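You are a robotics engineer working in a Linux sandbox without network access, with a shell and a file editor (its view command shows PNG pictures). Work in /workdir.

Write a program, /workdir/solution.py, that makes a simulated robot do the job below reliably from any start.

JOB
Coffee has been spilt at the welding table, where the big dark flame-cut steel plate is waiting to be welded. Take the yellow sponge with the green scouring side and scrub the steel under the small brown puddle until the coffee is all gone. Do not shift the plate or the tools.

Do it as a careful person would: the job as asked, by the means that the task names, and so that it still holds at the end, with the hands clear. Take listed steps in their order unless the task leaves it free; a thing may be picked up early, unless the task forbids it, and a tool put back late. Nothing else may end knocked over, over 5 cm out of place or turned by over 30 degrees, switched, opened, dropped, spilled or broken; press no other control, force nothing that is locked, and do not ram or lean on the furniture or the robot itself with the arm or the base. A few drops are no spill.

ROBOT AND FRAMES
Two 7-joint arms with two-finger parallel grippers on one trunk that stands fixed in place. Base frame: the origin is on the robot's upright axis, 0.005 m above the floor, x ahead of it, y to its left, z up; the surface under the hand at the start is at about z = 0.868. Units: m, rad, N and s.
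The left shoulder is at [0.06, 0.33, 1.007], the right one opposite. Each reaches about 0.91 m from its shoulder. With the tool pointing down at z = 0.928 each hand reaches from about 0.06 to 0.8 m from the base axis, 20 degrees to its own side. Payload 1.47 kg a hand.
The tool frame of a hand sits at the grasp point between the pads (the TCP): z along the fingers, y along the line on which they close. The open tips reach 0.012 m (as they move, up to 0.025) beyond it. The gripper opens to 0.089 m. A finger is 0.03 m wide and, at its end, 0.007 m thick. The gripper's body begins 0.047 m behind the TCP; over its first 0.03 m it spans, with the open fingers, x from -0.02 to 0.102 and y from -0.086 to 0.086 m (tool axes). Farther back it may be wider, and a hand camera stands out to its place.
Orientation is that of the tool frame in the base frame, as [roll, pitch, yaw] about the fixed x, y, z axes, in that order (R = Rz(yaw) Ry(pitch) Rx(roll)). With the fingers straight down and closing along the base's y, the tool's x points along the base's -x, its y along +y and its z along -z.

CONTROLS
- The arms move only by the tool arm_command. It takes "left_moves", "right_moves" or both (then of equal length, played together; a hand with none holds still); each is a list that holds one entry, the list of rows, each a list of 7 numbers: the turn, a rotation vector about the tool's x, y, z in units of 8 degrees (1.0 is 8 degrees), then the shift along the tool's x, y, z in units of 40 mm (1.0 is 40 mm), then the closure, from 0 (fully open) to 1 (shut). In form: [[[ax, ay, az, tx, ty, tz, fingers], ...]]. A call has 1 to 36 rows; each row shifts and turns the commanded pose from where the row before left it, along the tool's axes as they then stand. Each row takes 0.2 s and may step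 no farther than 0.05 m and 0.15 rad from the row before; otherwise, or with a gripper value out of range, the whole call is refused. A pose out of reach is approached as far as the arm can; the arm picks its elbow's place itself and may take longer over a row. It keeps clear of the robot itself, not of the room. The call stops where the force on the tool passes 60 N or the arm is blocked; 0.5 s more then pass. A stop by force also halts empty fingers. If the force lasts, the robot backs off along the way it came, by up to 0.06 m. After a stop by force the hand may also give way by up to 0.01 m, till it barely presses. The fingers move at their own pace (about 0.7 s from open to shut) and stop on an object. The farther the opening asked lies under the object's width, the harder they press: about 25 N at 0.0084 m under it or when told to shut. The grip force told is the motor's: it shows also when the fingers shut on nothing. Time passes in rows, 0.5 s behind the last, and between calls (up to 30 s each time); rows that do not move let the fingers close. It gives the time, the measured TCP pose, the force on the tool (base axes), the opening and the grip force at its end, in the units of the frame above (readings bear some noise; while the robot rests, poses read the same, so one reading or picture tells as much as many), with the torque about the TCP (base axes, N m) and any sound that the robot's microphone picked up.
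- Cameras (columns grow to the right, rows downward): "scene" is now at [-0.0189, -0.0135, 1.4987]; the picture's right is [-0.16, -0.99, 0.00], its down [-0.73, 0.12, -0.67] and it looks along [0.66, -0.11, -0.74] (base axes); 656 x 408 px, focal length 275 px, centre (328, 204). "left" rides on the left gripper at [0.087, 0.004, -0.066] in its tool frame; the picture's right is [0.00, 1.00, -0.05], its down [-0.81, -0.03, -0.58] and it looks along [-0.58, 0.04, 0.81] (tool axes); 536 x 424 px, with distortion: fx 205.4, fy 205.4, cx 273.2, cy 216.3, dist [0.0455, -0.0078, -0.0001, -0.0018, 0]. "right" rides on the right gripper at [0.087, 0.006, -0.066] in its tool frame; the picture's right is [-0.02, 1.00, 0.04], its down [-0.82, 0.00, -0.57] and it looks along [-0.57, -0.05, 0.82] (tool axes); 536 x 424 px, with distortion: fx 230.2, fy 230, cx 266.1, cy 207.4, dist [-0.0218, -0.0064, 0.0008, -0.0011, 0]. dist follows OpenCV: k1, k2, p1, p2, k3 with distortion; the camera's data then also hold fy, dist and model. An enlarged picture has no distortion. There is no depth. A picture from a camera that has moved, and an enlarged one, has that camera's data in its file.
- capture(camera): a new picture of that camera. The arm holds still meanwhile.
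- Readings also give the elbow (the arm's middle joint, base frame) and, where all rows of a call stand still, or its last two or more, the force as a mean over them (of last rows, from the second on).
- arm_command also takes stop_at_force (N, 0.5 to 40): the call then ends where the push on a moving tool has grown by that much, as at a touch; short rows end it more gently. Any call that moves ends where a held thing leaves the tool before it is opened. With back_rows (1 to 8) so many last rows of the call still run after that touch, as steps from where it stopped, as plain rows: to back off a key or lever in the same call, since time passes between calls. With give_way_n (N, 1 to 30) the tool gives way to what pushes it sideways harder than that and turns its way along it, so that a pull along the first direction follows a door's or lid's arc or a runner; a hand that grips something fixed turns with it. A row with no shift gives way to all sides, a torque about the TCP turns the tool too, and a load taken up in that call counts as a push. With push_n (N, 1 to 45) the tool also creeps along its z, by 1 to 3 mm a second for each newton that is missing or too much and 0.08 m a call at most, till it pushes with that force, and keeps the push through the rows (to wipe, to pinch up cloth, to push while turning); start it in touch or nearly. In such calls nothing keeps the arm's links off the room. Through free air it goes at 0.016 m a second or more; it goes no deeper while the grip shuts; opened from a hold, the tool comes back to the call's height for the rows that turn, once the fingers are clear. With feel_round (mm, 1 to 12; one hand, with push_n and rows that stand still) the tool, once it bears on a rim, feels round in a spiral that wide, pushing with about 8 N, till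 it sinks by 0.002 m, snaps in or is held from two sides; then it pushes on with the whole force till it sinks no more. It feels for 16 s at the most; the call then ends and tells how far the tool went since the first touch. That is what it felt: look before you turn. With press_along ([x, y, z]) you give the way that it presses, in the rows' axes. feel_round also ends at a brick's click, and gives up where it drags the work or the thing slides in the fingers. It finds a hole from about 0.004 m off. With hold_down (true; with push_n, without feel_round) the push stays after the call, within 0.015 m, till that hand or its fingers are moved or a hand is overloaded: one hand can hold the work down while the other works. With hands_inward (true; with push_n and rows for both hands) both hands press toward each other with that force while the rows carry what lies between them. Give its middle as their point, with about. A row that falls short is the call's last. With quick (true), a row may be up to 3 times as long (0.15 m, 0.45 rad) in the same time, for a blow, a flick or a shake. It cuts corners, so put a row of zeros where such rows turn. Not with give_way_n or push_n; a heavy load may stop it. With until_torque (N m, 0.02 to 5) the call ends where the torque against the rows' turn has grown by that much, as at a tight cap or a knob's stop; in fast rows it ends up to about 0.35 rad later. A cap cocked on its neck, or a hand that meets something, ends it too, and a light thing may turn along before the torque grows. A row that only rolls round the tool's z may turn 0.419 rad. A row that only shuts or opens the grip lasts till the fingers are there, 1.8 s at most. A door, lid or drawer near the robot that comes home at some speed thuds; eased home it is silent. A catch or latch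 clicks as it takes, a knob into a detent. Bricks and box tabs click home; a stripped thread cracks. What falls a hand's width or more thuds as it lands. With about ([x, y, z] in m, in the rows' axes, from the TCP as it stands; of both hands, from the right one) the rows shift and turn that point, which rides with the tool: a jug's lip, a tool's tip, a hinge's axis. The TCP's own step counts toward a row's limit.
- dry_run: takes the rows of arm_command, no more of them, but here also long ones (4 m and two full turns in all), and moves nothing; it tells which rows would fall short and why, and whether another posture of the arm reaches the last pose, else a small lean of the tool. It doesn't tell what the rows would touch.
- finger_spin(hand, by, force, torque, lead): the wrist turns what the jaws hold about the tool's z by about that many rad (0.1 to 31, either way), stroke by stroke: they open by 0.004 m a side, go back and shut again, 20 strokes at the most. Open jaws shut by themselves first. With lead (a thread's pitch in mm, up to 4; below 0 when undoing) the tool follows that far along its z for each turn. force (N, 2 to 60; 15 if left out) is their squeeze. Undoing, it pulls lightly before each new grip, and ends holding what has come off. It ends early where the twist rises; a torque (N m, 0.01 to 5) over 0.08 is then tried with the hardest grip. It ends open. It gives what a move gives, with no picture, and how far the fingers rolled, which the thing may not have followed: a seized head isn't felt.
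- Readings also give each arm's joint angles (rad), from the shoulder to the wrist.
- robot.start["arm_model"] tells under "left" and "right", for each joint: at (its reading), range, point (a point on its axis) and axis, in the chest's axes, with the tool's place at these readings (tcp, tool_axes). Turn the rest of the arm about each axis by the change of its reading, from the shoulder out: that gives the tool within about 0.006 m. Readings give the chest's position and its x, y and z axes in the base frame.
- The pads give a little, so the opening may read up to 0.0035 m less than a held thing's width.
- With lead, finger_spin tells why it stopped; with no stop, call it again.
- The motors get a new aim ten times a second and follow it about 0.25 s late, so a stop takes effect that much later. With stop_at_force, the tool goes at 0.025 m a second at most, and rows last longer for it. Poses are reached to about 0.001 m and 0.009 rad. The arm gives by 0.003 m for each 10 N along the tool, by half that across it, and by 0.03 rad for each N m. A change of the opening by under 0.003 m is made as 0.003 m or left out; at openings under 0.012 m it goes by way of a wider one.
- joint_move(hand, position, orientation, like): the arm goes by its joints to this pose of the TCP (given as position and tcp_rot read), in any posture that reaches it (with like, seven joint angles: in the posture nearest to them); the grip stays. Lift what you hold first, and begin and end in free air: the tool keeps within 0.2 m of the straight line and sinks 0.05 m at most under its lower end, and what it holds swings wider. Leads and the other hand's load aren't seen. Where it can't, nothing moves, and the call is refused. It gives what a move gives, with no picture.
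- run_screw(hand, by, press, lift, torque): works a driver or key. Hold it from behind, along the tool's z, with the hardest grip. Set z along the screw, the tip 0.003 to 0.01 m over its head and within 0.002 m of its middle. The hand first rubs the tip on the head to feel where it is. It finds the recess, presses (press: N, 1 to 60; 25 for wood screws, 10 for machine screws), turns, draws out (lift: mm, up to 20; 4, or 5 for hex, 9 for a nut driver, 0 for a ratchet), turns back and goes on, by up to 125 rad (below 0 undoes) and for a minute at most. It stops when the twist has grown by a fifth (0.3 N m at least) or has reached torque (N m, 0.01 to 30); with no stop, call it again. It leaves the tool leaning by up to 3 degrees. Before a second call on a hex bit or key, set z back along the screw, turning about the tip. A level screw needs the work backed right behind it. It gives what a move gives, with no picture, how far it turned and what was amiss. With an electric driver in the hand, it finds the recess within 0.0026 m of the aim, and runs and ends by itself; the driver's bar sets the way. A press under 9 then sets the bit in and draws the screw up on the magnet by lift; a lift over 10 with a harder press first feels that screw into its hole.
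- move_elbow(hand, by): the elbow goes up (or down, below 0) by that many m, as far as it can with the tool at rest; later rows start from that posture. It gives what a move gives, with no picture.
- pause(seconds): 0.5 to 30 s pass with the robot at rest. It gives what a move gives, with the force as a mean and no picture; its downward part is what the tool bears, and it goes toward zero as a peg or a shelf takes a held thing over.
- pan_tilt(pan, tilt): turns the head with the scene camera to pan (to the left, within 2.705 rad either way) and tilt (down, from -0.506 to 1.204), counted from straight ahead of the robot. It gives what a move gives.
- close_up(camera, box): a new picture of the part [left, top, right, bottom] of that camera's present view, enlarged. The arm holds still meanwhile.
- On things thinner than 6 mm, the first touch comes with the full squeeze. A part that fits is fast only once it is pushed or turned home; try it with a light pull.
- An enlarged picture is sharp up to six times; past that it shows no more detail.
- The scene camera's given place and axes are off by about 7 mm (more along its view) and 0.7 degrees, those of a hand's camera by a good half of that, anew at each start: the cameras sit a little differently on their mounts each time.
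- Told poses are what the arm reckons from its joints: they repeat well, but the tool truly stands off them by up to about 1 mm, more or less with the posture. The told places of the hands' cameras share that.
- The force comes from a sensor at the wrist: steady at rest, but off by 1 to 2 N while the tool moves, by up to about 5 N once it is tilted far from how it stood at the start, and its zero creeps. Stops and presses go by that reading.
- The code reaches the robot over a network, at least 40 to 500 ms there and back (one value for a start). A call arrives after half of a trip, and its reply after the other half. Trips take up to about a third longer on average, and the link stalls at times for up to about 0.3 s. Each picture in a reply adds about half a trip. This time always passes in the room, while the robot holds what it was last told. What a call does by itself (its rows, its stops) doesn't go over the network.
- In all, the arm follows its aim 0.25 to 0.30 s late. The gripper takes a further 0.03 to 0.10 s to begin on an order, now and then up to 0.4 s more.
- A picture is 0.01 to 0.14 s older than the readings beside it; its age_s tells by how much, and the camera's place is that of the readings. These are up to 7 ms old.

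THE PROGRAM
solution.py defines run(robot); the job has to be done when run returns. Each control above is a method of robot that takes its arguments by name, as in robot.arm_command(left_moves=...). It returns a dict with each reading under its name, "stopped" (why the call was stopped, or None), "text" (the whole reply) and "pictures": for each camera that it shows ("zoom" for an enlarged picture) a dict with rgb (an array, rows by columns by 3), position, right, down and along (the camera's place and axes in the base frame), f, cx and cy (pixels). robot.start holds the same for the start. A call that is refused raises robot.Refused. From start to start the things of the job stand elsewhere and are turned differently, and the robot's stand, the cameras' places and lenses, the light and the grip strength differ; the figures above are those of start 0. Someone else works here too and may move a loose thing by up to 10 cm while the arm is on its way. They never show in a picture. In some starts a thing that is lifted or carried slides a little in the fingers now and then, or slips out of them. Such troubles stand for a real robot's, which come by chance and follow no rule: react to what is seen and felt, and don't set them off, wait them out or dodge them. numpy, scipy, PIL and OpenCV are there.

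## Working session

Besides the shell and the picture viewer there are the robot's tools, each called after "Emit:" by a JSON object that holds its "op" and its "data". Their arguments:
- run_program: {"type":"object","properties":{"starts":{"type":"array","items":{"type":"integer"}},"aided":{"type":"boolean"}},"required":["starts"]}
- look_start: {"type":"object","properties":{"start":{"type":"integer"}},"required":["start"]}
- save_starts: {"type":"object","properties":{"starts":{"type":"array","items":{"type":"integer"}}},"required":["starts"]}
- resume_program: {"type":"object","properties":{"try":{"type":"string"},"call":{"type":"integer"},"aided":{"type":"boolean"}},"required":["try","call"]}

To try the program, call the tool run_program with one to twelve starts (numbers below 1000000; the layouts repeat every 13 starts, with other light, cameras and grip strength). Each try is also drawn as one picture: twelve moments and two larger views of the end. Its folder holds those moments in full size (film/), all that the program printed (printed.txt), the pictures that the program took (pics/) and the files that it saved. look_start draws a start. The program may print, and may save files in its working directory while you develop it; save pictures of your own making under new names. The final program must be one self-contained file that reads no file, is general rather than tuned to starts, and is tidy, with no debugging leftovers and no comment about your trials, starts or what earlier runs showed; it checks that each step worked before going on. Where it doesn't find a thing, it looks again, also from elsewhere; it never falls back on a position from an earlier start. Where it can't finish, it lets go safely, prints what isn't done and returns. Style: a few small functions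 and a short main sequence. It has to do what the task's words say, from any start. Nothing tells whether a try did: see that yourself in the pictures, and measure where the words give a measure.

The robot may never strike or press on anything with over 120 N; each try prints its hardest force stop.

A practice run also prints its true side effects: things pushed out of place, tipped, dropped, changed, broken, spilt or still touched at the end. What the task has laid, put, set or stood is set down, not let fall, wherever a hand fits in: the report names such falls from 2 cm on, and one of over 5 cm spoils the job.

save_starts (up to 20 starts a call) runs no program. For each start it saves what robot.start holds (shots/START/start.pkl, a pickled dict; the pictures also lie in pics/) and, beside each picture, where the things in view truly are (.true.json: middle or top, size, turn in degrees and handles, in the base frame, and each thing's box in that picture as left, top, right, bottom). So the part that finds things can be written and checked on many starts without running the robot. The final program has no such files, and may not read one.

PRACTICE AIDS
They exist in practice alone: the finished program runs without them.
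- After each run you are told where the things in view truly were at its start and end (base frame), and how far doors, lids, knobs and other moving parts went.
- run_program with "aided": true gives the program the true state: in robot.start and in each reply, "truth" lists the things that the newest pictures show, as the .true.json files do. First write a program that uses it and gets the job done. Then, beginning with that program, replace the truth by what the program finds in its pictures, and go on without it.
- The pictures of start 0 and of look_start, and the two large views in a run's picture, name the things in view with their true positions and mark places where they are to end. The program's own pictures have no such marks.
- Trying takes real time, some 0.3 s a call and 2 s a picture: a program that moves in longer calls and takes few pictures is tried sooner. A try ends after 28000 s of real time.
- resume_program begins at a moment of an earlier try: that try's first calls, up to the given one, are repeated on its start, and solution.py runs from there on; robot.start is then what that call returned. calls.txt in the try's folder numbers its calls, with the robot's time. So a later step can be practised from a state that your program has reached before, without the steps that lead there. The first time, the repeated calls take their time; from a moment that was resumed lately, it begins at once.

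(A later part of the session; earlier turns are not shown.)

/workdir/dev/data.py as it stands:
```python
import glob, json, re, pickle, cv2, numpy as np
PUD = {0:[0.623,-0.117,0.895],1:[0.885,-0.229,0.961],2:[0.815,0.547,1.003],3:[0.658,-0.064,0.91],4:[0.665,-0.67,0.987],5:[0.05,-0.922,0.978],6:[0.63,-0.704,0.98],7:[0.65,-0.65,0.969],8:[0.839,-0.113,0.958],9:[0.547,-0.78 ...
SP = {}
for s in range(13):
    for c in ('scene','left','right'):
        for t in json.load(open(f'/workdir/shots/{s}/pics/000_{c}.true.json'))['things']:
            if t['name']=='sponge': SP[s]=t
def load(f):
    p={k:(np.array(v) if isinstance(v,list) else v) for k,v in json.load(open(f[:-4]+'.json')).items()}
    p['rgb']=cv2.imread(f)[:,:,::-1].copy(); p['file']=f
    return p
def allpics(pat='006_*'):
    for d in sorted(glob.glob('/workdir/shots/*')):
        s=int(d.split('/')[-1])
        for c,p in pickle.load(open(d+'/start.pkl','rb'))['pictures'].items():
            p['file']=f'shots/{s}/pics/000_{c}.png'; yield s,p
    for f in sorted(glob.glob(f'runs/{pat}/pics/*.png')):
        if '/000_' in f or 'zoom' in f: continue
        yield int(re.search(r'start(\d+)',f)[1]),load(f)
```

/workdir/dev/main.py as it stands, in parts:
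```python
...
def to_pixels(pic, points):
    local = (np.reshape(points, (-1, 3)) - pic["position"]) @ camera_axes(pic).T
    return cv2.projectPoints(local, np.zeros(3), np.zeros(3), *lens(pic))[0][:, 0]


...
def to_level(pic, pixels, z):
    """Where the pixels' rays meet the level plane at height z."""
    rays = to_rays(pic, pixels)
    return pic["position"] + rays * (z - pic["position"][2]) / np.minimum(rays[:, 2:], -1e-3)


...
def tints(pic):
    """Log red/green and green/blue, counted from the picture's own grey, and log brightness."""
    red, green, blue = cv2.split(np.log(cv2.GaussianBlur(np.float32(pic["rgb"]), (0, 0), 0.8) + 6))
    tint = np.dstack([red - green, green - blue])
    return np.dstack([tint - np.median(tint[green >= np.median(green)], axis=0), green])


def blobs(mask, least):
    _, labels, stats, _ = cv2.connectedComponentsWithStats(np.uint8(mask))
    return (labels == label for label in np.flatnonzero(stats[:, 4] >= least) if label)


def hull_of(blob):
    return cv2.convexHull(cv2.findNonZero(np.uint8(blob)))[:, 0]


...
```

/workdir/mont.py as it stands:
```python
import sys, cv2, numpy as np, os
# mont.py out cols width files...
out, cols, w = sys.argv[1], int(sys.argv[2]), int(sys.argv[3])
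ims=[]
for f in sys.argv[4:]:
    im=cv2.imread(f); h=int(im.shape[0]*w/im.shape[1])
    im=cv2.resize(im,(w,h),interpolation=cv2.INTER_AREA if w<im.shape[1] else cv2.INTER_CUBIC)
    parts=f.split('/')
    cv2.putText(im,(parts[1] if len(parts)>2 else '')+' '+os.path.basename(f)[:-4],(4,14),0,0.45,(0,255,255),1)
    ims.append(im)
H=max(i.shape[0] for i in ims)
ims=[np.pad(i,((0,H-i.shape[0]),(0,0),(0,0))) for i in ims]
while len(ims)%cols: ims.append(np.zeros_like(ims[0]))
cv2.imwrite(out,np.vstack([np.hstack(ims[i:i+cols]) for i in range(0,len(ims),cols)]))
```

```bash
cd /workdir && d=runs/009_start6/pics; python3 mont.py m.png 3 600 $d/007_right.png $d/008_scene.png $d/022_right.png $d/023_scene.png $d/029_right.png $d/014_right.png; cat > t4.py <<'E'
import sys; sys.path.insert(0,'dev')
from data import *
from main import *
P=np.array([0.635,-0.704,0.98])
for f in sorted(glob.glob('runs/009_start6/pics/*.png')):
    p=load(f)
    if (P-p['position'])@p['along']<0.05: continue
    px=to_pixels(p,P)[0]
    if not(0<px[0]<p['rgb'].shape[1] and 0<px[1]<p['rgb'].shape[0]): continue
    tint=tints(p); red,yellow,_=cv2.split(tint)
    print(f[-14:],px.round(),end=' ')
    for blob in blobs((red + yellow > 0.5) & (red > 0.08) & (yellow > 0.25), 5):
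        c=hull_of(blob).mean(0)
        if norm(c-px)>25: continue
        away = cv2.distanceTransform(np.uint8(~blob), cv2.DIST_L2, 3)
        ring = tint[(away > 2) & (away < 4 + 0.3 * np.sqrt(blob.sum()))]
        d = np.median(tint[blob], axis=0) - np.median(ring, axis=0)
        print(blob.sum(),d.round(2),np.percentile(norm(ring[:, :2], axis=1), 70).round(2),np.ptp(np.percentile(ring[:, 2], [25, 75])).round(2),np.median(ring,0).round(2),end=' | ')
    print()
E
python3 t4.py
```

```text
/000_right.png [109. 263.] 394 [ 0.42  0.45 -1.02] 0.06 0.16 [-0.01  0.06  4.66] | 
/000_scene.png [394. 132.] 
/002_right.png [109. 263.] 391 [ 0.41  0.44 -1.01] 0.07 0.15 [-0.01  0.06  4.74] | 
/003_scene.png [394. 132.] 
/007_right.png [297. 144.] 582 [ 0.38  0.43 -0.85] 0.07 0.08 [-0.    0.07  4.76] | 
/008_scene.png [395. 119.] 36 [ 0.29  0.36 -0.92] 0.06 0.14 [-0.04  0.01  4.39] | 
/011_scene.png [395. 119.] 37 [ 0.3   0.36 -0.88] 0.06 0.15 [-0.04  0.01  4.38] | 
/014_right.png [504. 222.] 704 [ 0.4   0.46 -0.96] 0.06 0.15 [-0.01  0.05  4.75] | 
/015_scene.png [579. 173.] 113 [ 0.34  0.4  -0.93] 0.05 0.12 [-0.05  0.    4.66] | 
/018_scene.png [579. 173.] 113 [ 0.33  0.4  -0.91] 0.05 0.12 [-0.04 -0.    4.66] | 
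/022_right.png [ 92. 188.] 650 [ 0.4   0.47 -0.96] 0.07 0.11 [-0.01  0.06  4.52] | 
/023_scene.png [239. 122.] 44 [ 0.32  0.38 -0.93] 0.05 0.14 [-0.03  0.02  4.34] | 
/026_scene.png [239. 122.] 44 [ 0.32  0.38 -0.94] 0.05 0.16 [-0.03  0.02  4.34] | 
/029_right.png [306.  35.] 1091 [ 0.36  0.43 -0.81] 0.07 0.1 [-0.    0.06  4.78] | 57 [ 0.2   0.25 -0.73] 0.15 0.46 [0.05 0.08 4.87] | 
/030_scene.png [395. 118.] 36 [ 0.31  0.35 -0.91] 0.05 0.14 [-0.03  0.01  4.45] | 
/033_scene.png [395. 118.] 37 [ 0.31  0.39 -0.93] 0.04 0.13 [-0.03  0.01  4.45] | 
/046_scene.png [  0. 210.] 
/049_scene.png [  0. 210.] 
```

View /workdir/m.png

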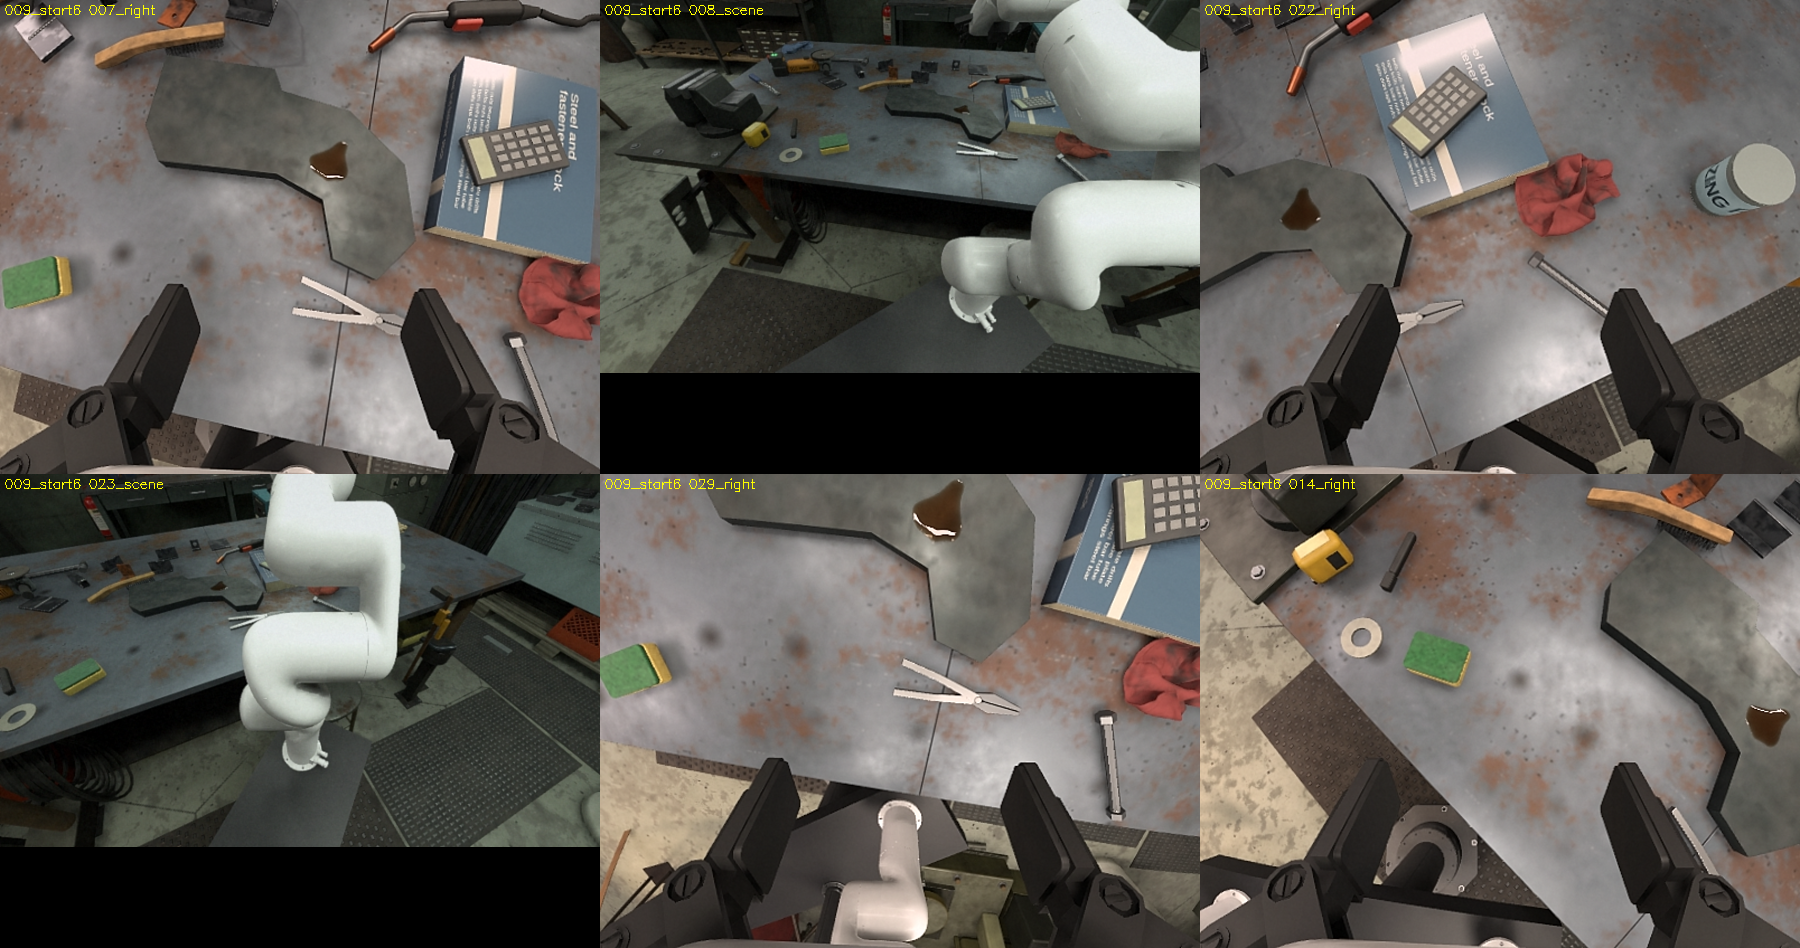

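Emit:
{"op": "save_starts", "data": {"starts": [40,41,42,43,44,45,46,47,48,49,50,51,52,53,54,55,56,57,58,59]}}

```text
shots/40: start.pkl, pics/000_scene.true.json, pics/000_right.true.json, pics/000_left.true.json
shots/41: start.pkl, pics/000_scene.true.json, pics/000_right.true.json, pics/000_left.true.json
shots/42: start.pkl, pics/000_scene.true.json, pics/000_right.true.json, pics/000_left.true.json
shots/43: start.pkl, pics/000_scene.true.json, pics/000_right.true.json, pics/000_left.true.json
shots/44: start.pkl, pics/000_scene.true.json, pics/000_right.true.json, pics/000_left.true.json
shots/45: start.pkl, pics/000_scene.true.json, pics/000_right.true.json, pics/000_left.true.json
shots/46: start.pkl, pics/000_scene.true.json, pics/000_right.true.json, pics/000_left.true.json
shots/47: start.pkl, pics/000_scene.true.json, pics/000_right.true.json, pics/000_left.true.json
shots/48: start.pkl, pics/000_scene.true.json, pics/000_right.true.json, pics/000_left.true.json
shots/49: start.pkl, pics/000_scene.true.json, pics/000_right.true.json, pics/000_left.true.json
shots/50: start.pkl, pics/000_scene.true.json, pics/000_right.true.json, pics/000_left.true.json
shots/51: start.pkl, pics/000_scene.true.json, pics/000_right.true.json, pics/000_left.true.json
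shots/52: start.pkl, pics/000_scene.true.json, pics/000_right.true.json, pics/000_left.true.json
shots/53: start.pkl, pics/000_scene.true.json, pics/000_right.true.json, pics/000_left.true.json
shots/54: start.pkl, pics/000_scene.true.json, pics/000_right.true.json, pics/000_left.true.json
shots/55: start.pkl, pics/000_scene.true.json, pics/000_right.true.json, pics/000_left.true.json
shots/56: start.pkl, pics/000_scene.true.json, pics/000_right.true.json, pics/000_left.true.json
shots/57: start.pkl, pics/000_scene.true.json, pics/000_right.true.json, pics/000_left.true.json
shots/58: start.pkl, pics/000_scene.true.json, pics/000_right.true.json, pics/000_left.true.json
shots/59: start.pkl, pics/000_scene.true.json, pics/000_right.true.json, pics/000_left.true.json
```

Emit:
{"op": "save_starts", "data": {"starts": [60,61,62,63,64,65,66,67,68,69,70,71,72,73,74,75,76,77,78,79]}}

```text
shots/60: start.pkl, pics/000_scene.true.json, pics/000_right.true.json, pics/000_left.true.json
shots/61: start.pkl, pics/000_scene.true.json, pics/000_right.true.json, pics/000_left.true.json
shots/62: start.pkl, pics/000_scene.true.json, pics/000_right.true.json, pics/000_left.true.json
shots/63: start.pkl, pics/000_scene.true.json, pics/000_right.true.json, pics/000_left.true.json
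shots/64: start.pkl, pics/000_scene.true.json, pics/000_right.true.json, pics/000_left.true.json
shots/65: start.pkl, pics/000_scene.true.json, pics/000_right.true.json, pics/000_left.true.json
shots/66: start.pkl, pics/000_scene.true.json, pics/000_right.true.json, pics/000_left.true.json
shots/67: start.pkl, pics/000_scene.true.json, pics/000_right.true.json, pics/000_left.true.json
shots/68: start.pkl, pics/000_scene.true.json, pics/000_right.true.json, pics/000_left.true.json
shots/69: start.pkl, pics/000_scene.true.json, pics/000_right.true.json, pics/000_left.true.json
shots/70: start.pkl, pics/000_scene.true.json, pics/000_right.true.json, pics/000_left.true.json
shots/71: start.pkl, pics/000_scene.true.json, pics/000_right.true.json, pics/000_left.true.json
shots/72: start.pkl, pics/000_scene.true.json, pics/000_right.true.json, pics/000_left.true.json
shots/73: start.pkl, pics/000_scene.true.json, pics/000_right.true.json, pics/000_left.true.json
shots/74: start.pkl, pics/000_scene.true.json, pics/000_right.true.json, pics/000_left.true.json
shots/75: start.pkl, pics/000_scene.true.json, pics/000_right.true.json, pics/000_left.true.json
shots/76: start.pkl, pics/000_scene.true.json, pics/000_right.true.json, pics/000_left.true.json
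shots/77: start.pkl, pics/000_scene.true.json, pics/000_right.true.json, pics/000_left.true.json
shots/78: start.pkl, pics/000_scene.true.json, pics/000_right.true.json, pics/000_left.true.json
shots/79: start.pkl, pics/000_scene.true.json, pics/000_right.true.json, pics/000_left.true.json
```

Emit:
{"op": "save_starts", "data": {"starts": [80,81,82,83,84,85,86,87,88,89,90,91,92,93,94,95,96,97,98,99]}}

```text
shots/80: start.pkl, pics/000_scene.true.json, pics/000_right.true.json, pics/000_left.true.json
shots/81: start.pkl, pics/000_scene.true.json, pics/000_right.true.json, pics/000_left.true.json
shots/82: start.pkl, pics/000_scene.true.json, pics/000_right.true.json, pics/000_left.true.json
shots/83: start.pkl, pics/000_scene.true.json, pics/000_right.true.json, pics/000_left.true.json
shots/84: start.pkl, pics/000_scene.true.json, pics/000_right.true.json, pics/000_left.true.json
shots/85: start.pkl, pics/000_scene.true.json, pics/000_right.true.json, pics/000_left.true.json
shots/86: start.pkl, pics/000_scene.true.json, pics/000_right.true.json, pics/000_left.true.json
shots/87: start.pkl, pics/000_scene.true.json, pics/000_right.true.json, pics/000_left.true.json
shots/88: start.pkl, pics/000_scene.true.json, pics/000_right.true.json, pics/000_left.true.json
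shots/89: start.pkl, pics/000_scene.true.json, pics/000_right.true.json, pics/000_left.true.json
shots/90: start.pkl, pics/000_scene.true.json, pics/000_right.true.json, pics/000_left.true.json
shots/91: start.pkl, pics/000_scene.true.json, pics/000_right.true.json, pics/000_left.true.json
shots/92: start.pkl, pics/000_scene.true.json, pics/000_right.true.json, pics/000_left.true.json
shots/93: start.pkl, pics/000_scene.true.json, pics/000_right.true.json, pics/000_left.true.json
shots/94: start.pkl, pics/000_scene.true.json, pics/000_right.true.json, pics/000_left.true.json
shots/95: start.pkl, pics/000_scene.true.json, pics/000_right.true.json, pics/000_left.true.json
shots/96: start.pkl, pics/000_scene.true.json, pics/000_right.true.json, pics/000_left.true.json
shots/97: start.pkl, pics/000_scene.true.json, pics/000_right.true.json, pics/000_left.true.json
shots/98: start.pkl, pics/000_scene.true.json, pics/000_right.true.json, pics/000_left.true.json
shots/99: start.pkl, pics/000_scene.true.json, pics/000_right.true.json, pics/000_left.true.json
```

```bash
cd /workdir && cat > t5.py <<'E'
import sys; sys.path.insert(0,'dev')
from data import *
from main import *
import itertools
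rows=[]
def zooms():
    for f in sorted(glob.glob('runs/009*/pics/*zoom*.png')):
        yield int(re.search(r'start(\d+)',f)[1]),load(f)
for s,p in itertools.chain(allpics('00[69]_*'),zooms()):
    P=np.array(PUD[s%13])
    tint=tints(p); red,yellow,_=cv2.split(tint)
    for blob in blobs((red + yellow > 0.5) & (red > 0.08) & (yellow > 0.25), 10):
        h=hull_of(blob)
        X=to_level(p,h,P[2]); c=X.mean(0)
        if norm(c[:2])>1.3: continue
        away = cv2.distanceTransform(np.uint8(~blob), cv2.DIST_L2, 3)
        ring = tint[(away > 2) & (away < 4 + 0.3 * np.sqrt(blob.sum()))]
        d = np.median(tint[blob], axis=0) - np.median(ring, axis=0)
        sides=cv2.minAreaRect(np.float32(X[:,:2]))[1]
        rows.append(dict(s=s,f=p['file'],px=h.mean(0),true=norm(c-P)<0.04,n=blob.sum(),r=d[0],y=d[1],b=d[2],grey=np.percentile(norm(ring[:, :2], axis=1), 70),even=np.ptp(np.percentile(ring[:, 2], [25, 75])),
            w=min(sides),l=max(sides),inner=np.ptp(np.percentile(tint[blob][:,2],[25,75])),rr=np.median(ring[:,0]),ry=np.median(ring[:,1]),c=c,
            cv=np.percentile(norm(ring[:,:2]-np.median(ring[:,:2],0),axis=1),80)))
pickle.dump(rows,open('feat.pkl','wb'))
print(len(rows))
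E
time python3 t5.py; cat > t6.py <<'E'
import pickle, numpy as np, cv2
rows=pickle.load(open('feat.pkl','rb'))
T=[r for r in rows if r['true'] and r['w']>0.025]
for k in 'n r y b grey even w l inner rr ry cv'.split():
    print(k,np.percentile([r[k] for r in T],[0,1,5,50,95,99,100]).round(3))
print('ratio',np.percentile([r['y']/r['r'] for r in T],[0,1,5,50,95,99,100]).round(2),len(T))
F=[r for r in rows if not r['true'] and r['grey']<0.25 and r['even']<0.45 and r['b']<-0.45 and r['r']>0.12 and r['y']>0.8*r['r']]
print(len(F))
ims=[]
for r in F:
    if r['w']<0.018: continue
    print(r['f'],r['px'].round(),r['c'].round(2),{k:round(float(r[k]),2) for k in 'n r y b grey even w l inner cv'.split()})
    im=cv2.imread(r['f']); S=int(max(40,4*np.sqrt(r['n'])))
    ims.append(cv2.resize(cv2.getRectSubPix(im,(S,S),tuple(map(float,r['px']))),(150,150)))
while len(ims)%10: ims.append(ims[0]*0)
cv2.imwrite('m.png',np.vstack([np.hstack(ims[i:i+10]) for i in range(0,len(ims),10)]))
E
python3 t6.py | head -70
```

```text
4623
n [  24.    39.3   59.3  369.  3447.8 6686.  8407. ]
r [0.221 0.24  0.261 0.334 0.424 0.456 0.482]
y [0.284 0.318 0.378 0.579 1.088 1.173 1.24 ]
b [-1.141 -1.048 -1.024 -0.9   -0.754 -0.722 -0.608]
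grey [0.024 0.033 0.047 0.069 0.087 0.098 0.109]
even [0.065 0.075 0.089 0.158 0.661 0.984 1.356]
w [0.025 0.026 0.029 0.048 0.057 0.06  0.062]
l [0.03  0.04  0.045 0.06  0.07  0.077 0.079]
inner [0.064 0.077 0.101 0.176 0.257 0.287 0.337]
rr [-0.073 -0.063 -0.056 -0.016  0.007  0.019  0.027]
ry [-0.016 -0.002  0.011  0.051  0.073  0.078  0.083]
cv [0.015 0.019 0.022 0.032 0.076 0.104 0.128]
ratio [0.87 1.   1.12 1.7  3.13 3.27 3.54] 307
127
shots/1/pics/000_right.png [226. 376.] [ 1.11 -0.3   0.96] {'n': 59.0, 'r': 0.47, 'y': 0.39, 'b': -0.6, 'grey': 0.05, 'even': 0.16, 'w': 0.02, 'l': 0.06, 'inner': 0.71, 'cv': 0.05}
shots/11/pics/000_right.png [ 50. 339.] [ 0.8  -0.87  0.96] {'n': 184.0, 'r': 0.46, 'y': 0.41, 'b': -0.55, 'grey': 0.03, 'even': 0.25, 'w': 0.03, 'l': 0.08, 'inner': 1.08, 'cv': 0.04}
shots/16/pics/000_scene.png [501. 121.] [ 0.86 -0.13  0.91] {'n': 62.0, 'r': 0.51, 'y': 0.42, 'b': -0.55, 'grey': 0.07, 'even': 0.22, 'w': 0.02, 'l': 0.06, 'inner': 0.85, 'cv': 0.04}
shots/17/pics/000_scene.png [435. 119.] [ 0.82 -0.85  0.99] {'n': 33.0, 'r': 0.39, 'y': 0.4, 'b': -0.55, 'grey': 0.05, 'even': 0.18, 'w': 0.02, 'l': 0.06, 'inner': 0.94, 'cv': 0.05}
shots/19/pics/000_right.png [ 43. 356.] [ 0.77 -0.89  0.98] {'n': 210.0, 'r': 0.5, 'y': 0.41, 'b': -0.71, 'grey': 0.05, 'even': 0.29, 'w': 0.03, 'l': 0.08, 'inner': 0.63, 'cv': 0.05}
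shots/27/pics/000_right.png [257. 416.] [ 1.1  -0.3   0.96] {'n': 67.0, 'r': 0.42, 'y': 0.38, 'b': -0.63, 'grey': 0.05, 'even': 0.24, 'w': 0.02, 'l': 0.07, 'inner': 0.67, 'cv': 0.06}
shots/34/pics/000_right.png [243. 374.] [ 1.05 -0.18  0.96] {'n': 78.0, 'r': 0.45, 'y': 0.4, 'b': -0.63, 'grey': 0.06, 'even': 0.18, 'w': 0.02, 'l': 0.07, 'inner': 0.78, 'cv': 0.05}
shots/40/pics/000_scene.png [357. 106.] [1.29 0.13 0.96] {'n': 118.0, 'r': 0.36, 'y': 0.32, 'b': -0.48, 'grey': 0.15, 'even': 0.3, 'w': 0.05, 'l': 0.19, 'inner': 0.53, 'cv': 0.19}
shots/40/pics/000_scene.png [430. 149.] [ 0.92 -0.21  0.96] {'n': 40.0, 'r': 0.22, 'y': 0.59, 'b': -0.73, 'grey': 0.05, 'even': 0.37, 'w': 0.02, 'l': 0.06, 'inner': 0.1, 'cv': 0.05}
shots/40/pics/000_right.png [220. 420.] [ 1.08 -0.28  0.96] {'n': 51.0, 'r': 0.44, 'y': 0.48, 'b': -0.7, 'grey': 0.03, 'even': 0.19, 'w': 0.03, 'l': 0.04, 'inner': 0.52, 'cv': 0.03}
shots/46/pics/000_right.png [530. 420.] [1.07 0.56 0.97] {'n': 59.0, 'r': 0.19, 'y': 0.41, 'b': -0.67, 'grey': 0.07, 'even': 0.18, 'w': 0.04, 'l': 0.08, 'inner': 0.05, 'cv': 0.04}
shots/52/pics/000_right.png [291. 395.] [ 0.84 -0.16  0.89] {'n': 175.0, 'r': 0.4, 'y': 0.44, 'b': -0.45, 'grey': 0.05, 'even': 0.22, 'w': 0.02, 'l': 0.07, 'inner': 1.0, 'cv': 0.04}
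shots/52/pics/000_left.png [286. 375.] [0.92 0.21 0.89] {'n': 616.0, 'r': 0.48, 'y': 0.46, 'b': -0.46, 'grey': 0.09, 'even': 0.32, 'w': 0.06, 'l': 0.16, 'inner': 0.57, 'cv': 0.08}
shots/53/pics/000_right.png [214. 400.] [ 1.1  -0.29  0.96] {'n': 67.0, 'r': 0.42, 'y': 0.47, 'b': -0.78, 'grey': 0.06, 'even': 0.15, 'w': 0.02, 'l': 0.07, 'inner': 0.54, 'cv': 0.06}
shots/54/pics/000_left.png [436. 391.] [1.01 0.67 1.  ] {'n': 72.0, 'r': 0.39, 'y': 0.4, 'b': -0.71, 'grey': 0.04, 'even': 0.23, 'w': 0.02, 'l': 0.08, 'inner': 0.74, 'cv': 0.05}
shots/59/pics/000_right.png [ 68. 372.] [ 0.8  -0.83  0.97] {'n': 266.0, 'r': 0.48, 'y': 0.52, 'b': -0.65, 'grey': 0.05, 'even': 0.23, 'w': 0.03, 'l': 0.08, 'inner': 1.02, 'cv': 0.04}
shots/66/pics/000_right.png [229. 421.] [ 1.11 -0.29  0.96] {'n': 40.0, 'r': 0.48, 'y': 0.48, 'b': -0.68, 'grey': 0.03, 'even': 0.23, 'w': 0.03, 'l': 0.03, 'inner': 0.49, 'cv': 0.03}
shots/72/pics/000_scene.png [289.  86.] [ 1.13 -0.57  0.97] {'n': 56.0, 'r': 0.36, 'y': 0.31, 'b': -0.52, 'grey': 0.14, 'even': 0.14, 'w': 0.02, 'l': 0.12, 'inner': 0.09, 'cv': 0.15}
shots/73/pics/000_right.png [294. 346.] [ 1.04 -0.18  0.96] {'n': 60.0, 'r': 0.43, 'y': 0.39, 'b': -0.47, 'grey': 0.04, 'even': 0.16, 'w': 0.02, 'l': 0.06, 'inner': 0.91, 'cv': 0.04}
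shots/74/pics/000_right.png [ 17. 258.] [ 0.68 -0.97  1.  ] {'n': 246.0, 'r': 0.46, 'y': 0.39, 'b': -0.6, 'grey': 0.03, 'even': 0.24, 'w': 0.02, 'l': 0.08, 'inner': 1.15, 'cv': 0.03}
shots/77/pics/000_right.png [433. 350.] [0.89 0.13 0.85] {'n': 832.0, 'r': 0.51, 'y': 0.46, 'b': -0.56, 'grey': 0.15, 'even': 0.21, 'w': 0.05, 'l': 0.18, 'inner': 0.58, 'cv': 0.12}
shots/8/pics/000_right.png [265. 374.] [ 1.06 -0.18  0.96] {'n': 77.0, 'r': 0.45, 'y': 0.48, 'b': -0.78, 'grey': 0.05, 'even': 0.15, 'w': 0.03, 'l': 0.08, 'inner': 0.82, 'cv': 0.05}
shots/88/pics/000_right.png [455. 392.] [0.87 0.16 0.88] {'n': 1007.0, 'r': 0.43, 'y': 0.39, 'b': -0.53, 'grey': 0.12, 'even': 0.32, 'w': 0.05, 'l': 0.21, 'inner': 0.54, 'cv': 0.11}
shots/99/pics/000_right.png [250. 384.] [ 1.05 -0.18  0.96] {'n': 65.0, 'r': 0.48, 'y': 0.39, 'b': -0.45, 'grey': 0.06, 'even': 0.16, 'w': 0.02, 'l': 0.06, 'inner': 0.75, 'cv': 0.06}
shots/99/pics/000_left.png [197. 386.] [ 1.06 -0.17  0.96] {'n': 66.0, 'r': 0.42, 'y': 0.36, 'b': -0.46, 'grey': 0.07, 'even': 0.31, 'w': 0.02, 'l': 0.07, 'inner': 0.71, 'cv': 0.06}
runs/006_start12/pics/012_left.png [ 50. 344.] [-0.3   0.96  0.85] {'n': 518.0, 'r': 0.16, 'y': 0.35, 'b': -0.54, 'grey': 0.09, 'even': 0.13, 'w': 0.02, 'l': 0.23, 'inner': 0.06, 'cv': 0.02}
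runs/006_start4/pics/023_scene.png [192.  95.] [ 0.78 -0.85  0.99] {'n': 42.0, 'r': 0.53, 'y': 0.48, 'b': -0.81, 'grey': 0.05, 'even': 0.21, 'w': 0.02, 'l': 0.06, 'inner': 0.71, 'cv': 0.05}
runs/006_start8/pics/006_right.png [ 30. 103.] [1.19 0.16 0.96] {'n': 619.0, 'r': 0.49, 'y': 0.42, 'b': -0.6, 'grey': 0.09, 'even': 0.31, 'w': 0.05, 'l': 0.17, 'inner': 0.52, 'cv': 0.08}
runs/009_start11/pics/002_right.png [ 50. 339.] [ 0.8  -0.87  0.96] {'n': 186.0, 'r': 0.46, 'y': 0.4, 'b': -0.56, 'grey': 0.04, 'even': 0.23, 'w': 0.03, 'l': 0.08, 'inner': 1.14, 'cv': 0.04}
runs/009_start11/pics/091_right.png [335. 139.] [ 0.83 -0.89  0.96] {'n': 184.0, 'r': 0.52, 'y': 0.47, 'b': -0.48, 'grey': 0.03, 'even': 0.29, 'w': 0.02, 'l': 0.06, 'inner': 0.61, 'cv': 0.03}
runs/009_start4/pics/021_right.png [355. 125.] [ 0.84 -0.89  0.99] {'n': 188.0, 'r': 0.47, 'y': 0.39, 'b': -0.5, 'grey': 0.03, 'even': 0.31, 'w': 0.02, 'l': 0.06, 'inner': 0.65, 'cv': 0.03}
runs/009_start6/pics/045_right.png [333.  66.] [-0.21 -1.01  0.98] {'n': 1197.0, 'r': 0.34, 'y': 0.48, 'b': -0.65, 'grey': 0.1, 'even': 0.45, 'w': 0.05, 'l': 0.16, 'inner': 0.76, 'cv': 0.09}
runs/009_start8/pics/002_right.png [265. 374.] [ 1.06 -0.18  0.96] {'n': 77.0, 'r': 0.46, 'y': 0.51, 'b': -0.8, 'grey': 0.06, 'even': 0.15, 'w': 0.03, 'l': 0.08, 'inner': 0.76, 'cv': 0.05}
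runs/009_start8/pics/013_right.png [144.  53.] [1.18 0.15 0.96] {'n': 809.0, 'r': 0.49, 'y': 0.43, 'b': -0.48, 'grey': 0.08, 'even': 0.18, 'w': 0.05, 'l': 0.14, 'inner': 0.57, 'cv': 0.08}
runs/009_start8/pics/017_right.png [354.  90.] [ 1.09 -0.18  0.96] {'n': 191.0, 'r': 0.46, 'y': 0.56, 'b': -0.61, 'grey': 0.02, 'even': 0.31, 'w': 0.02, 'l': 0.06, 'inner': 0.7, 'cv': 0.02}
runs/009_start8/pics/020_right.png [354.  91.] [ 1.09 -0.18  0.96] {'n': 191.0, 'r': 0.47, 'y': 0.57, 'b': -0.6, 'grey': 0.02, 'even': 0.32, 'w': 0.02, 'l': 0.06, 'inner': 0.71, 'cv': 0.02}
runs/009_start8/pics/076_right.png [311. 100.] [ 1.09 -0.18  0.96] {'n': 182.0, 'r': 0.5, 'y': 0.6, 'b': -0.5, 'grey': 0.02, 'even': 0.28, 'w': 0.02, 'l': 0.06, 'inner': 0.69, 'cv': 0.02}
runs/009_start8/pics/079_right.png [309. 101.] [ 1.09 -0.18  0.96] {'n': 185.0, 'r': 0.5, 'y': 0.6, 'b': -0.51, 'grey': 0.02, 'even': 0.28, 'w': 0.02, 'l': 0.06, 'inner': 0.69, 'cv': 0.02}
real	0m32.004s
user	0m28.061s
sys	0m1.293s
```

```bash
cd /workdir && sed -i "s/^F=.*/F=[r for r in rows if not r['true'] and r['grey']<0.18 and r['inner']<0.42 and r['b']<-0.55 and r['r']>0.14 and r['y']>0.7*r['r']]/; s/r\['w'\]<0.018/r['w']<0.015/" t6.py && python3 t6.py | tail -n +14 | cut -c1-190; python3 - <<'E'
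import pickle, numpy as np
rows=pickle.load(open('/workdir/feat.pkl','rb'))
for r in rows:
    if r['true'] and r['w']>0.025 and (r['inner']>0.27 or r['y']/r['r']<1.02 or 'zoom' in r['f']): print(r['f'],{k:round(float(r[k]),2) for k in 'n r y b grey even w l inner cv'.split()})
E
```

```text
67
shots/40/pics/000_scene.png [430. 149.] [ 0.92 -0.21  0.96] {'n': 40.0, 'r': 0.22, 'y': 0.59, 'b': -0.73, 'grey': 0.05, 'even': 0.37, 'w': 0.02, 'l': 0.06, 'inner': 0.1, 'cv': 0.05}
shots/46/pics/000_right.png [530. 420.] [1.07 0.56 0.97] {'n': 59.0, 'r': 0.19, 'y': 0.41, 'b': -0.67, 'grey': 0.07, 'even': 0.18, 'w': 0.04, 'l': 0.08, 'inner': 0.05, 'cv': 0.04}
shots/64/pics/000_scene.png [138. 155.] [0.91 0.14 0.85] {'n': 98.0, 'r': 0.48, 'y': 0.34, 'b': -0.71, 'grey': 0.08, 'even': 0.21, 'w': 0.04, 'l': 0.06, 'inner': 0.14, 'cv': 0.1}
shots/80/pics/000_scene.png [611. 316.] [ 0.6  -0.22  1.  ] {'n': 723.0, 'r': 0.31, 'y': 0.33, 'b': -0.67, 'grey': 0.16, 'even': 0.98, 'w': 0.02, 'l': 0.39, 'inner': 0.18, 'cv': 0.15}
shots/84/pics/000_right.png [514. 401.] [1.19 0.5  0.98] {'n': 1037.0, 'r': 0.25, 'y': 0.38, 'b': -0.77, 'grey': 0.09, 'even': 1.12, 'w': 0.14, 'l': 0.5, 'inner': 0.19, 'cv': 0.06}
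runs/006_start5/pics/031_right.png [529. 325.] [ 0.09 -0.91  0.98] {'n': 324.0, 'r': 0.41, 'y': 0.52, 'b': -0.99, 'grey': 0.07, 'even': 0.11, 'w': 0.02, 'l': 0.06, 'inner': 0.29, 'cv': 0.04}
runs/006_start5/pics/032_right.png [529. 326.] [ 0.09 -0.91  0.98] {'n': 326.0, 'r': 0.4, 'y': 0.5, 'b': -0.97, 'grey': 0.07, 'even': 0.1, 'w': 0.02, 'l': 0.06, 'inner': 0.32, 'cv': 0.04}
runs/006_start9/pics/015_scene.png [652. 229.] [ 0.52 -0.72  1.  ] {'n': 72.0, 'r': 0.27, 'y': 0.39, 'b': -0.9, 'grey': 0.06, 'even': 0.15, 'w': 0.02, 'l': 0.05, 'inner': 0.08, 'cv': 0.03}
runs/009_start4/pics/023_left.png [ 40. 408.] [-0.19  0.8   0.99] {'n': 393.0, 'r': 0.44, 'y': 0.32, 'b': -0.73, 'grey': 0.1, 'even': 0.42, 'w': 0.02, 'l': 0.12, 'inner': 0.22, 'cv': 0.11}
runs/009_start4/pics/080_left.png [ 37. 410.] [-0.19  0.8   0.99] {'n': 382.0, 'r': 0.44, 'y': 0.32, 'b': -0.7, 'grey': 0.11, 'even': 0.46, 'w': 0.02, 'l': 0.12, 'inner': 0.23, 'cv': 0.12}
shots/15/pics/000_left.png {'n': 190.0, 'r': 0.35, 'y': 0.35, 'b': -0.96, 'grey': 0.08, 'even': 0.19, 'w': 0.04, 'l': 0.05, 'inner': 0.15, 'cv': 0.04}
shots/21/pics/000_right.png {'n': 326.0, 'r': 0.37, 'y': 0.38, 'b': -0.91, 'grey': 0.08, 'even': 0.17, 'w': 0.05, 'l': 0.07, 'inner': 0.12, 'cv': 0.03}
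shots/25/pics/000_scene.png {'n': 186.0, 'r': 0.38, 'y': 0.79, 'b': -0.96, 'grey': 0.08, 'even': 0.2, 'w': 0.04, 'l': 0.06, 'inner': 0.3, 'cv': 0.07}
shots/28/pics/000_left.png {'n': 189.0, 'r': 0.38, 'y': 0.88, 'b': -0.96, 'grey': 0.09, 'even': 0.13, 'w': 0.04, 'l': 0.06, 'inner': 0.29, 'cv': 0.02}
shots/38/pics/000_right.png {'n': 1296.0, 'r': 0.41, 'y': 0.42, 'b': -0.99, 'grey': 0.07, 'even': 0.19, 'w': 0.06, 'l': 0.07, 'inner': 0.19, 'cv': 0.04}
shots/39/pics/000_right.png {'n': 532.0, 'r': 0.43, 'y': 0.41, 'b': -0.97, 'grey': 0.07, 'even': 0.21, 'w': 0.05, 'l': 0.07, 'inner': 0.19, 'cv': 0.04}
shots/68/pics/000_right.png {'n': 314.0, 'r': 0.47, 'y': 0.61, 'b': -0.92, 'grey': 0.09, 'even': 0.18, 'w': 0.06, 'l': 0.06, 'inner': 0.27, 'cv': 0.03}
shots/7/pics/000_right.png {'n': 336.0, 'r': 0.39, 'y': 1.17, 'b': -1.0, 'grey': 0.09, 'even': 0.22, 'w': 0.05, 'l': 0.06, 'inner': 0.27, 'cv': 0.04}
shots/8/pics/000_right.png {'n': 249.0, 'r': 0.37, 'y': 0.93, 'b': -1.03, 'grey': 0.08, 'even': 0.15, 'w': 0.06, 'l': 0.07, 'inner': 0.28, 'cv': 0.03}
shots/81/pics/000_right.png {'n': 507.0, 'r': 0.46, 'y': 0.73, 'b': -1.0, 'grey': 0.08, 'even': 0.19, 'w': 0.06, 'l': 0.06, 'inner': 0.29, 'cv': 0.04}
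shots/86/pics/000_scene.png {'n': 138.0, 'r': 0.34, 'y': 0.35, 'b': -0.96, 'grey': 0.05, 'even': 0.11, 'w': 0.04, 'l': 0.06, 'inner': 0.08, 'cv': 0.02}
shots/93/pics/000_scene.png {'n': 51.0, 'r': 0.36, 'y': 0.32, 'b': -0.92, 'grey': 0.06, 'even': 0.1, 'w': 0.04, 'l': 0.04, 'inner': 0.11, 'cv': 0.03}
shots/93/pics/000_right.png {'n': 105.0, 'r': 0.38, 'y': 0.33, 'b': -0.97, 'grey': 0.05, 'even': 0.19, 'w': 0.03, 'l': 0.05, 'inner': 0.19, 'cv': 0.07}
runs/006_start7/pics/019_left.png {'n': 96.0, 'r': 0.39, 'y': 1.05, 'b': -1.04, 'grey': 0.05, 'even': 0.12, 'w': 0.03, 'l': 0.04, 'inner': 0.34, 'cv': 0.02}
runs/009_start8/pics/002_right.png {'n': 248.0, 'r': 0.37, 'y': 0.9, 'b': -1.03, 'grey': 0.08, 'even': 0.15, 'w': 0.06, 'l': 0.07, 'inner': 0.28, 'cv': 0.03}
runs/009_start11/pics/013_zoom.png {'n': 6725.0, 'r': 0.34, 'y': 0.6, 'b': -0.75, 'grey': 0.06, 'even': 0.15, 'w': 0.06, 'l': 0.06, 'inner': 0.15, 'cv': 0.04}
runs/009_start11/pics/017_zoom.png {'n': 5993.0, 'r': 0.31, 'y': 0.57, 'b': -0.82, 'grey': 0.05, 'even': 0.29, 'w': 0.06, 'l': 0.06, 'inner': 0.26, 'cv': 0.07}
runs/009_start2/pics/011_zoom.png {'n': 5165.0, 'r': 0.3, 'y': 0.8, 'b': -0.83, 'grey': 0.06, 'even': 0.23, 'w': 0.06, 'l': 0.07, 'inner': 0.17, 'cv': 0.03}
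runs/009_start2/pics/014_zoom.png {'n': 3605.0, 'r': 0.3, 'y': 0.82, 'b': -0.79, 'grey': 0.09, 'even': 0.16, 'w': 0.05, 'l': 0.06, 'inner': 0.12, 'cv': 0.1}
runs/009_start4/pics/018_zoom.png {'n': 6938.0, 'r': 0.35, 'y': 0.48, 'b': -0.82, 'grey': 0.03, 'even': 0.14, 'w': 0.05, 'l': 0.07, 'inner': 0.16, 'cv': 0.03}
runs/009_start4/pics/022_zoom.png {'n': 5939.0, 'r': 0.32, 'y': 0.44, 'b': -0.82, 'grey': 0.03, 'even': 0.3, 'w': 0.05, 'l': 0.06, 'inner': 0.22, 'cv': 0.08}
runs/009_start5/pics/014_zoom.png {'n': 4412.0, 'r': 0.29, 'y': 0.46, 'b': -0.81, 'grey': 0.07, 'even': 0.14, 'w': 0.05, 'l': 0.06, 'inner': 0.12, 'cv': 0.1}
runs/009_start5/pics/017_zoom.png {'n': 4731.0, 'r': 0.3, 'y': 0.47, 'b': -0.8, 'grey': 0.04, 'even': 0.17, 'w': 0.05, 'l': 0.06, 'inner': 0.16, 'cv': 0.09}
runs/009_start7/pics/009_zoom.png {'n': 8407.0, 'r': 0.3, 'y': 0.93, 'b': -0.9, 'grey': 0.03, 'even': 0.14, 'w': 0.06, 'l': 0.07, 'inner': 0.16, 'cv': 0.03}
runs/009_start7/pics/013_zoom.png {'n': 7908.0, 'r': 0.29, 'y': 0.86, 'b': -0.9, 'grey': 0.02, 'even': 0.24, 'w': 0.06, 'l': 0.07, 'inner': 0.21, 'cv': 0.03}
runs/009_start8/pics/014_zoom.png {'n': 6029.0, 'r': 0.31, 'y': 0.77, 'b': -0.88, 'grey': 0.06, 'even': 0.13, 'w': 0.06, 'l': 0.08, 'inner': 0.22, 'cv': 0.04}
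runs/009_start8/pics/018_zoom.png {'n': 6075.0, 'r': 0.3, 'y': 0.74, 'b': -0.87, 'grey': 0.05, 'even': 0.24, 'w': 0.06, 'l': 0.08, 'inner': 0.2, 'cv': 0.07}
runs/009_start9/pics/014_zoom.png {'n': 4474.0, 'r': 0.25, 'y': 0.5, 'b': -0.83, 'grey': 0.05, 'even': 0.17, 'w': 0.05, 'l': 0.06, 'inner': 0.13, 'cv': 0.07}
runs/009_start9/pics/018_zoom.png {'n': 4391.0, 'r': 0.25, 'y': 0.49, 'b': -0.82, 'grey': 0.04, 'even': 0.23, 'w': 0.05, 'l': 0.06, 'inner': 0.16, 'cv': 0.07}
```

View /workdir/m.png

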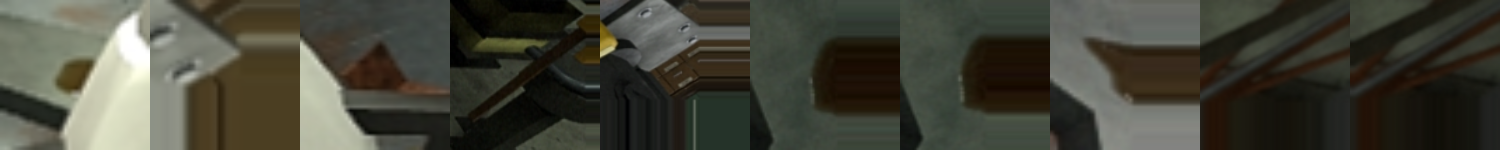

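```bash
cd /workdir && python3 - <<'E'
import json,collections,numpy as np
D=collections.defaultdict(dict)
for s in range(100):
    for c in ('scene','left','right'):
        for t in json.load(open(f'shots/{s}/pics/000_{c}.true.json'))['things']:
            D[(s%13,t['name'])][s]=t
for L in range(13):
    print(L,[(s,t['centre'],t['yaw'],t['size']) for s,t in D[(L,'sponge')].items()][:3], len(D[(L,'sponge')]), np.ptp([t['centre']+t['size'] for t in D[(L,'sponge')].values()],axis=0).round(3))
mx=0
for k,v in D.items():
    c=np.array([t['centre'] for t in v.values() if 'centre' in t])
    if len(c)>1 and np.ptp(c,axis=0).max()>0.03: print(k,np.ptp(c,axis=0).round(3))
E
```

```text
Traceback (most recent call last):
  File "<stdin>", line 8, in <module>
KeyError: 'yaw'
```

```bash
cd /workdir && python3 - <<'E'
import json,collections,numpy as np
D=collections.defaultdict(dict)
for s in range(100):
    for c in ('scene','left','right'):
        for t in json.load(open(f'shots/{s}/pics/000_{c}.true.json'))['things']:
            D[(s%13,t['name'])][s]=t
print(D[(0,'sponge')][0])
for L in range(13):
    v=D[(L,'sponge')]
    print(L,len(v), np.ptp([t['centre']+t.get('size',[0,0,0]) for t in v.values()],axis=0).round(3),[t.get('yaw') for t in v.values()], [round(t['top_z']-t['centre'][2],3) for t in v.values()])
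for k,v in D.items():
    c=np.array([t['centre'] for t in v.values() if 'centre' in t])
    if len(c)>1 and np.ptp(c,axis=0).max()>0.03: print(k,np.ptp(c,axis=0).round(3))
E
```

```text
{'name': 'sponge', 'centre': [0.248, 0.078, 0.884], 'corners': [[0.253, 0.026, 0.896], [0.298, 0.063, 0.871], [0.243, 0.13, 0.871], [0.198, 0.093, 0.871]], 'top_z': 0.899, 'box': [415, -28, 532, 76]}
0 8 [0. 0. 0. 0. 0. 0.] [None, None, None, None, None, None, None, None] [0.015, 0.015, 0.015, 0.015, 0.015, 0.015, 0.015, 0.015]
1 8 [0. 0. 0. 0. 0. 0.] [None, None, None, None, None, None, None, None] [0.016, 0.016, 0.016, 0.016, 0.016, 0.016, 0.016, 0.016]
2 8 [0.001 0.    0.    0.    0.    0.   ] [None, None, None, None, None, None, None, None] [0.016, 0.016, 0.016, 0.016, 0.016, 0.016, 0.016, 0.016]
3 8 [0.    0.001 0.    0.    0.    0.   ] [None, None, None, None, None, None, None, None] [0.015, 0.015, 0.015, 0.015, 0.015, 0.015, 0.015, 0.015]
4 8 [0.    0.001 0.    0.    0.    0.   ] [None, None, None, None, None, None, None, None] [0.017, 0.017, 0.017, 0.017, 0.017, 0.017, 0.017, 0.017]
5 8 [0. 0. 0. 0. 0. 0.] [None, None, None, None, None, None, None, None] [0.017, 0.017, 0.017, 0.017, 0.017, 0.017, 0.017, 0.017]
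6 8 [0. 0. 0. 0. 0. 0.] [None, None, None, None, None, None, None, None] [0.016, 0.016, 0.016, 0.016, 0.016, 0.016, 0.016, 0.016]
7 8 [0. 0. 0. 0. 0. 0.] [None, None, None, None, None, None, None, None] [0.016, 0.016, 0.016, 0.016, 0.016, 0.016, 0.016, 0.016]
8 8 [0. 0. 0. 0. 0. 0.] [None, None, None, None, None, None, None, None] [0.016, 0.016, 0.016, 0.016, 0.016, 0.016, 0.016, 0.016]
9 7 [0. 0. 0. 0. 0. 0.] [None, None, None, None, None, None, None] [0.017, 0.017, 0.017, 0.017, 0.017, 0.017, 0.017]
10 7 [0. 0. 0. 0. 0. 0.] [None, None, None, None, None, None, None] [0.015, 0.015, 0.015, 0.015, 0.015, 0.015, 0.015]
11 7 [0. 0. 0. 0. 0. 0.] [None, None, None, None, None, None, None] [0.017, 0.017, 0.017, 0.017, 0.017, 0.017, 0.017]
12 7 [0. 0. 0. 0. 0. 0.] [None, None, None, None, None, None, None] [0.014, 0.014, 0.014, 0.014, 0.014, 0.014, 0.014]
```

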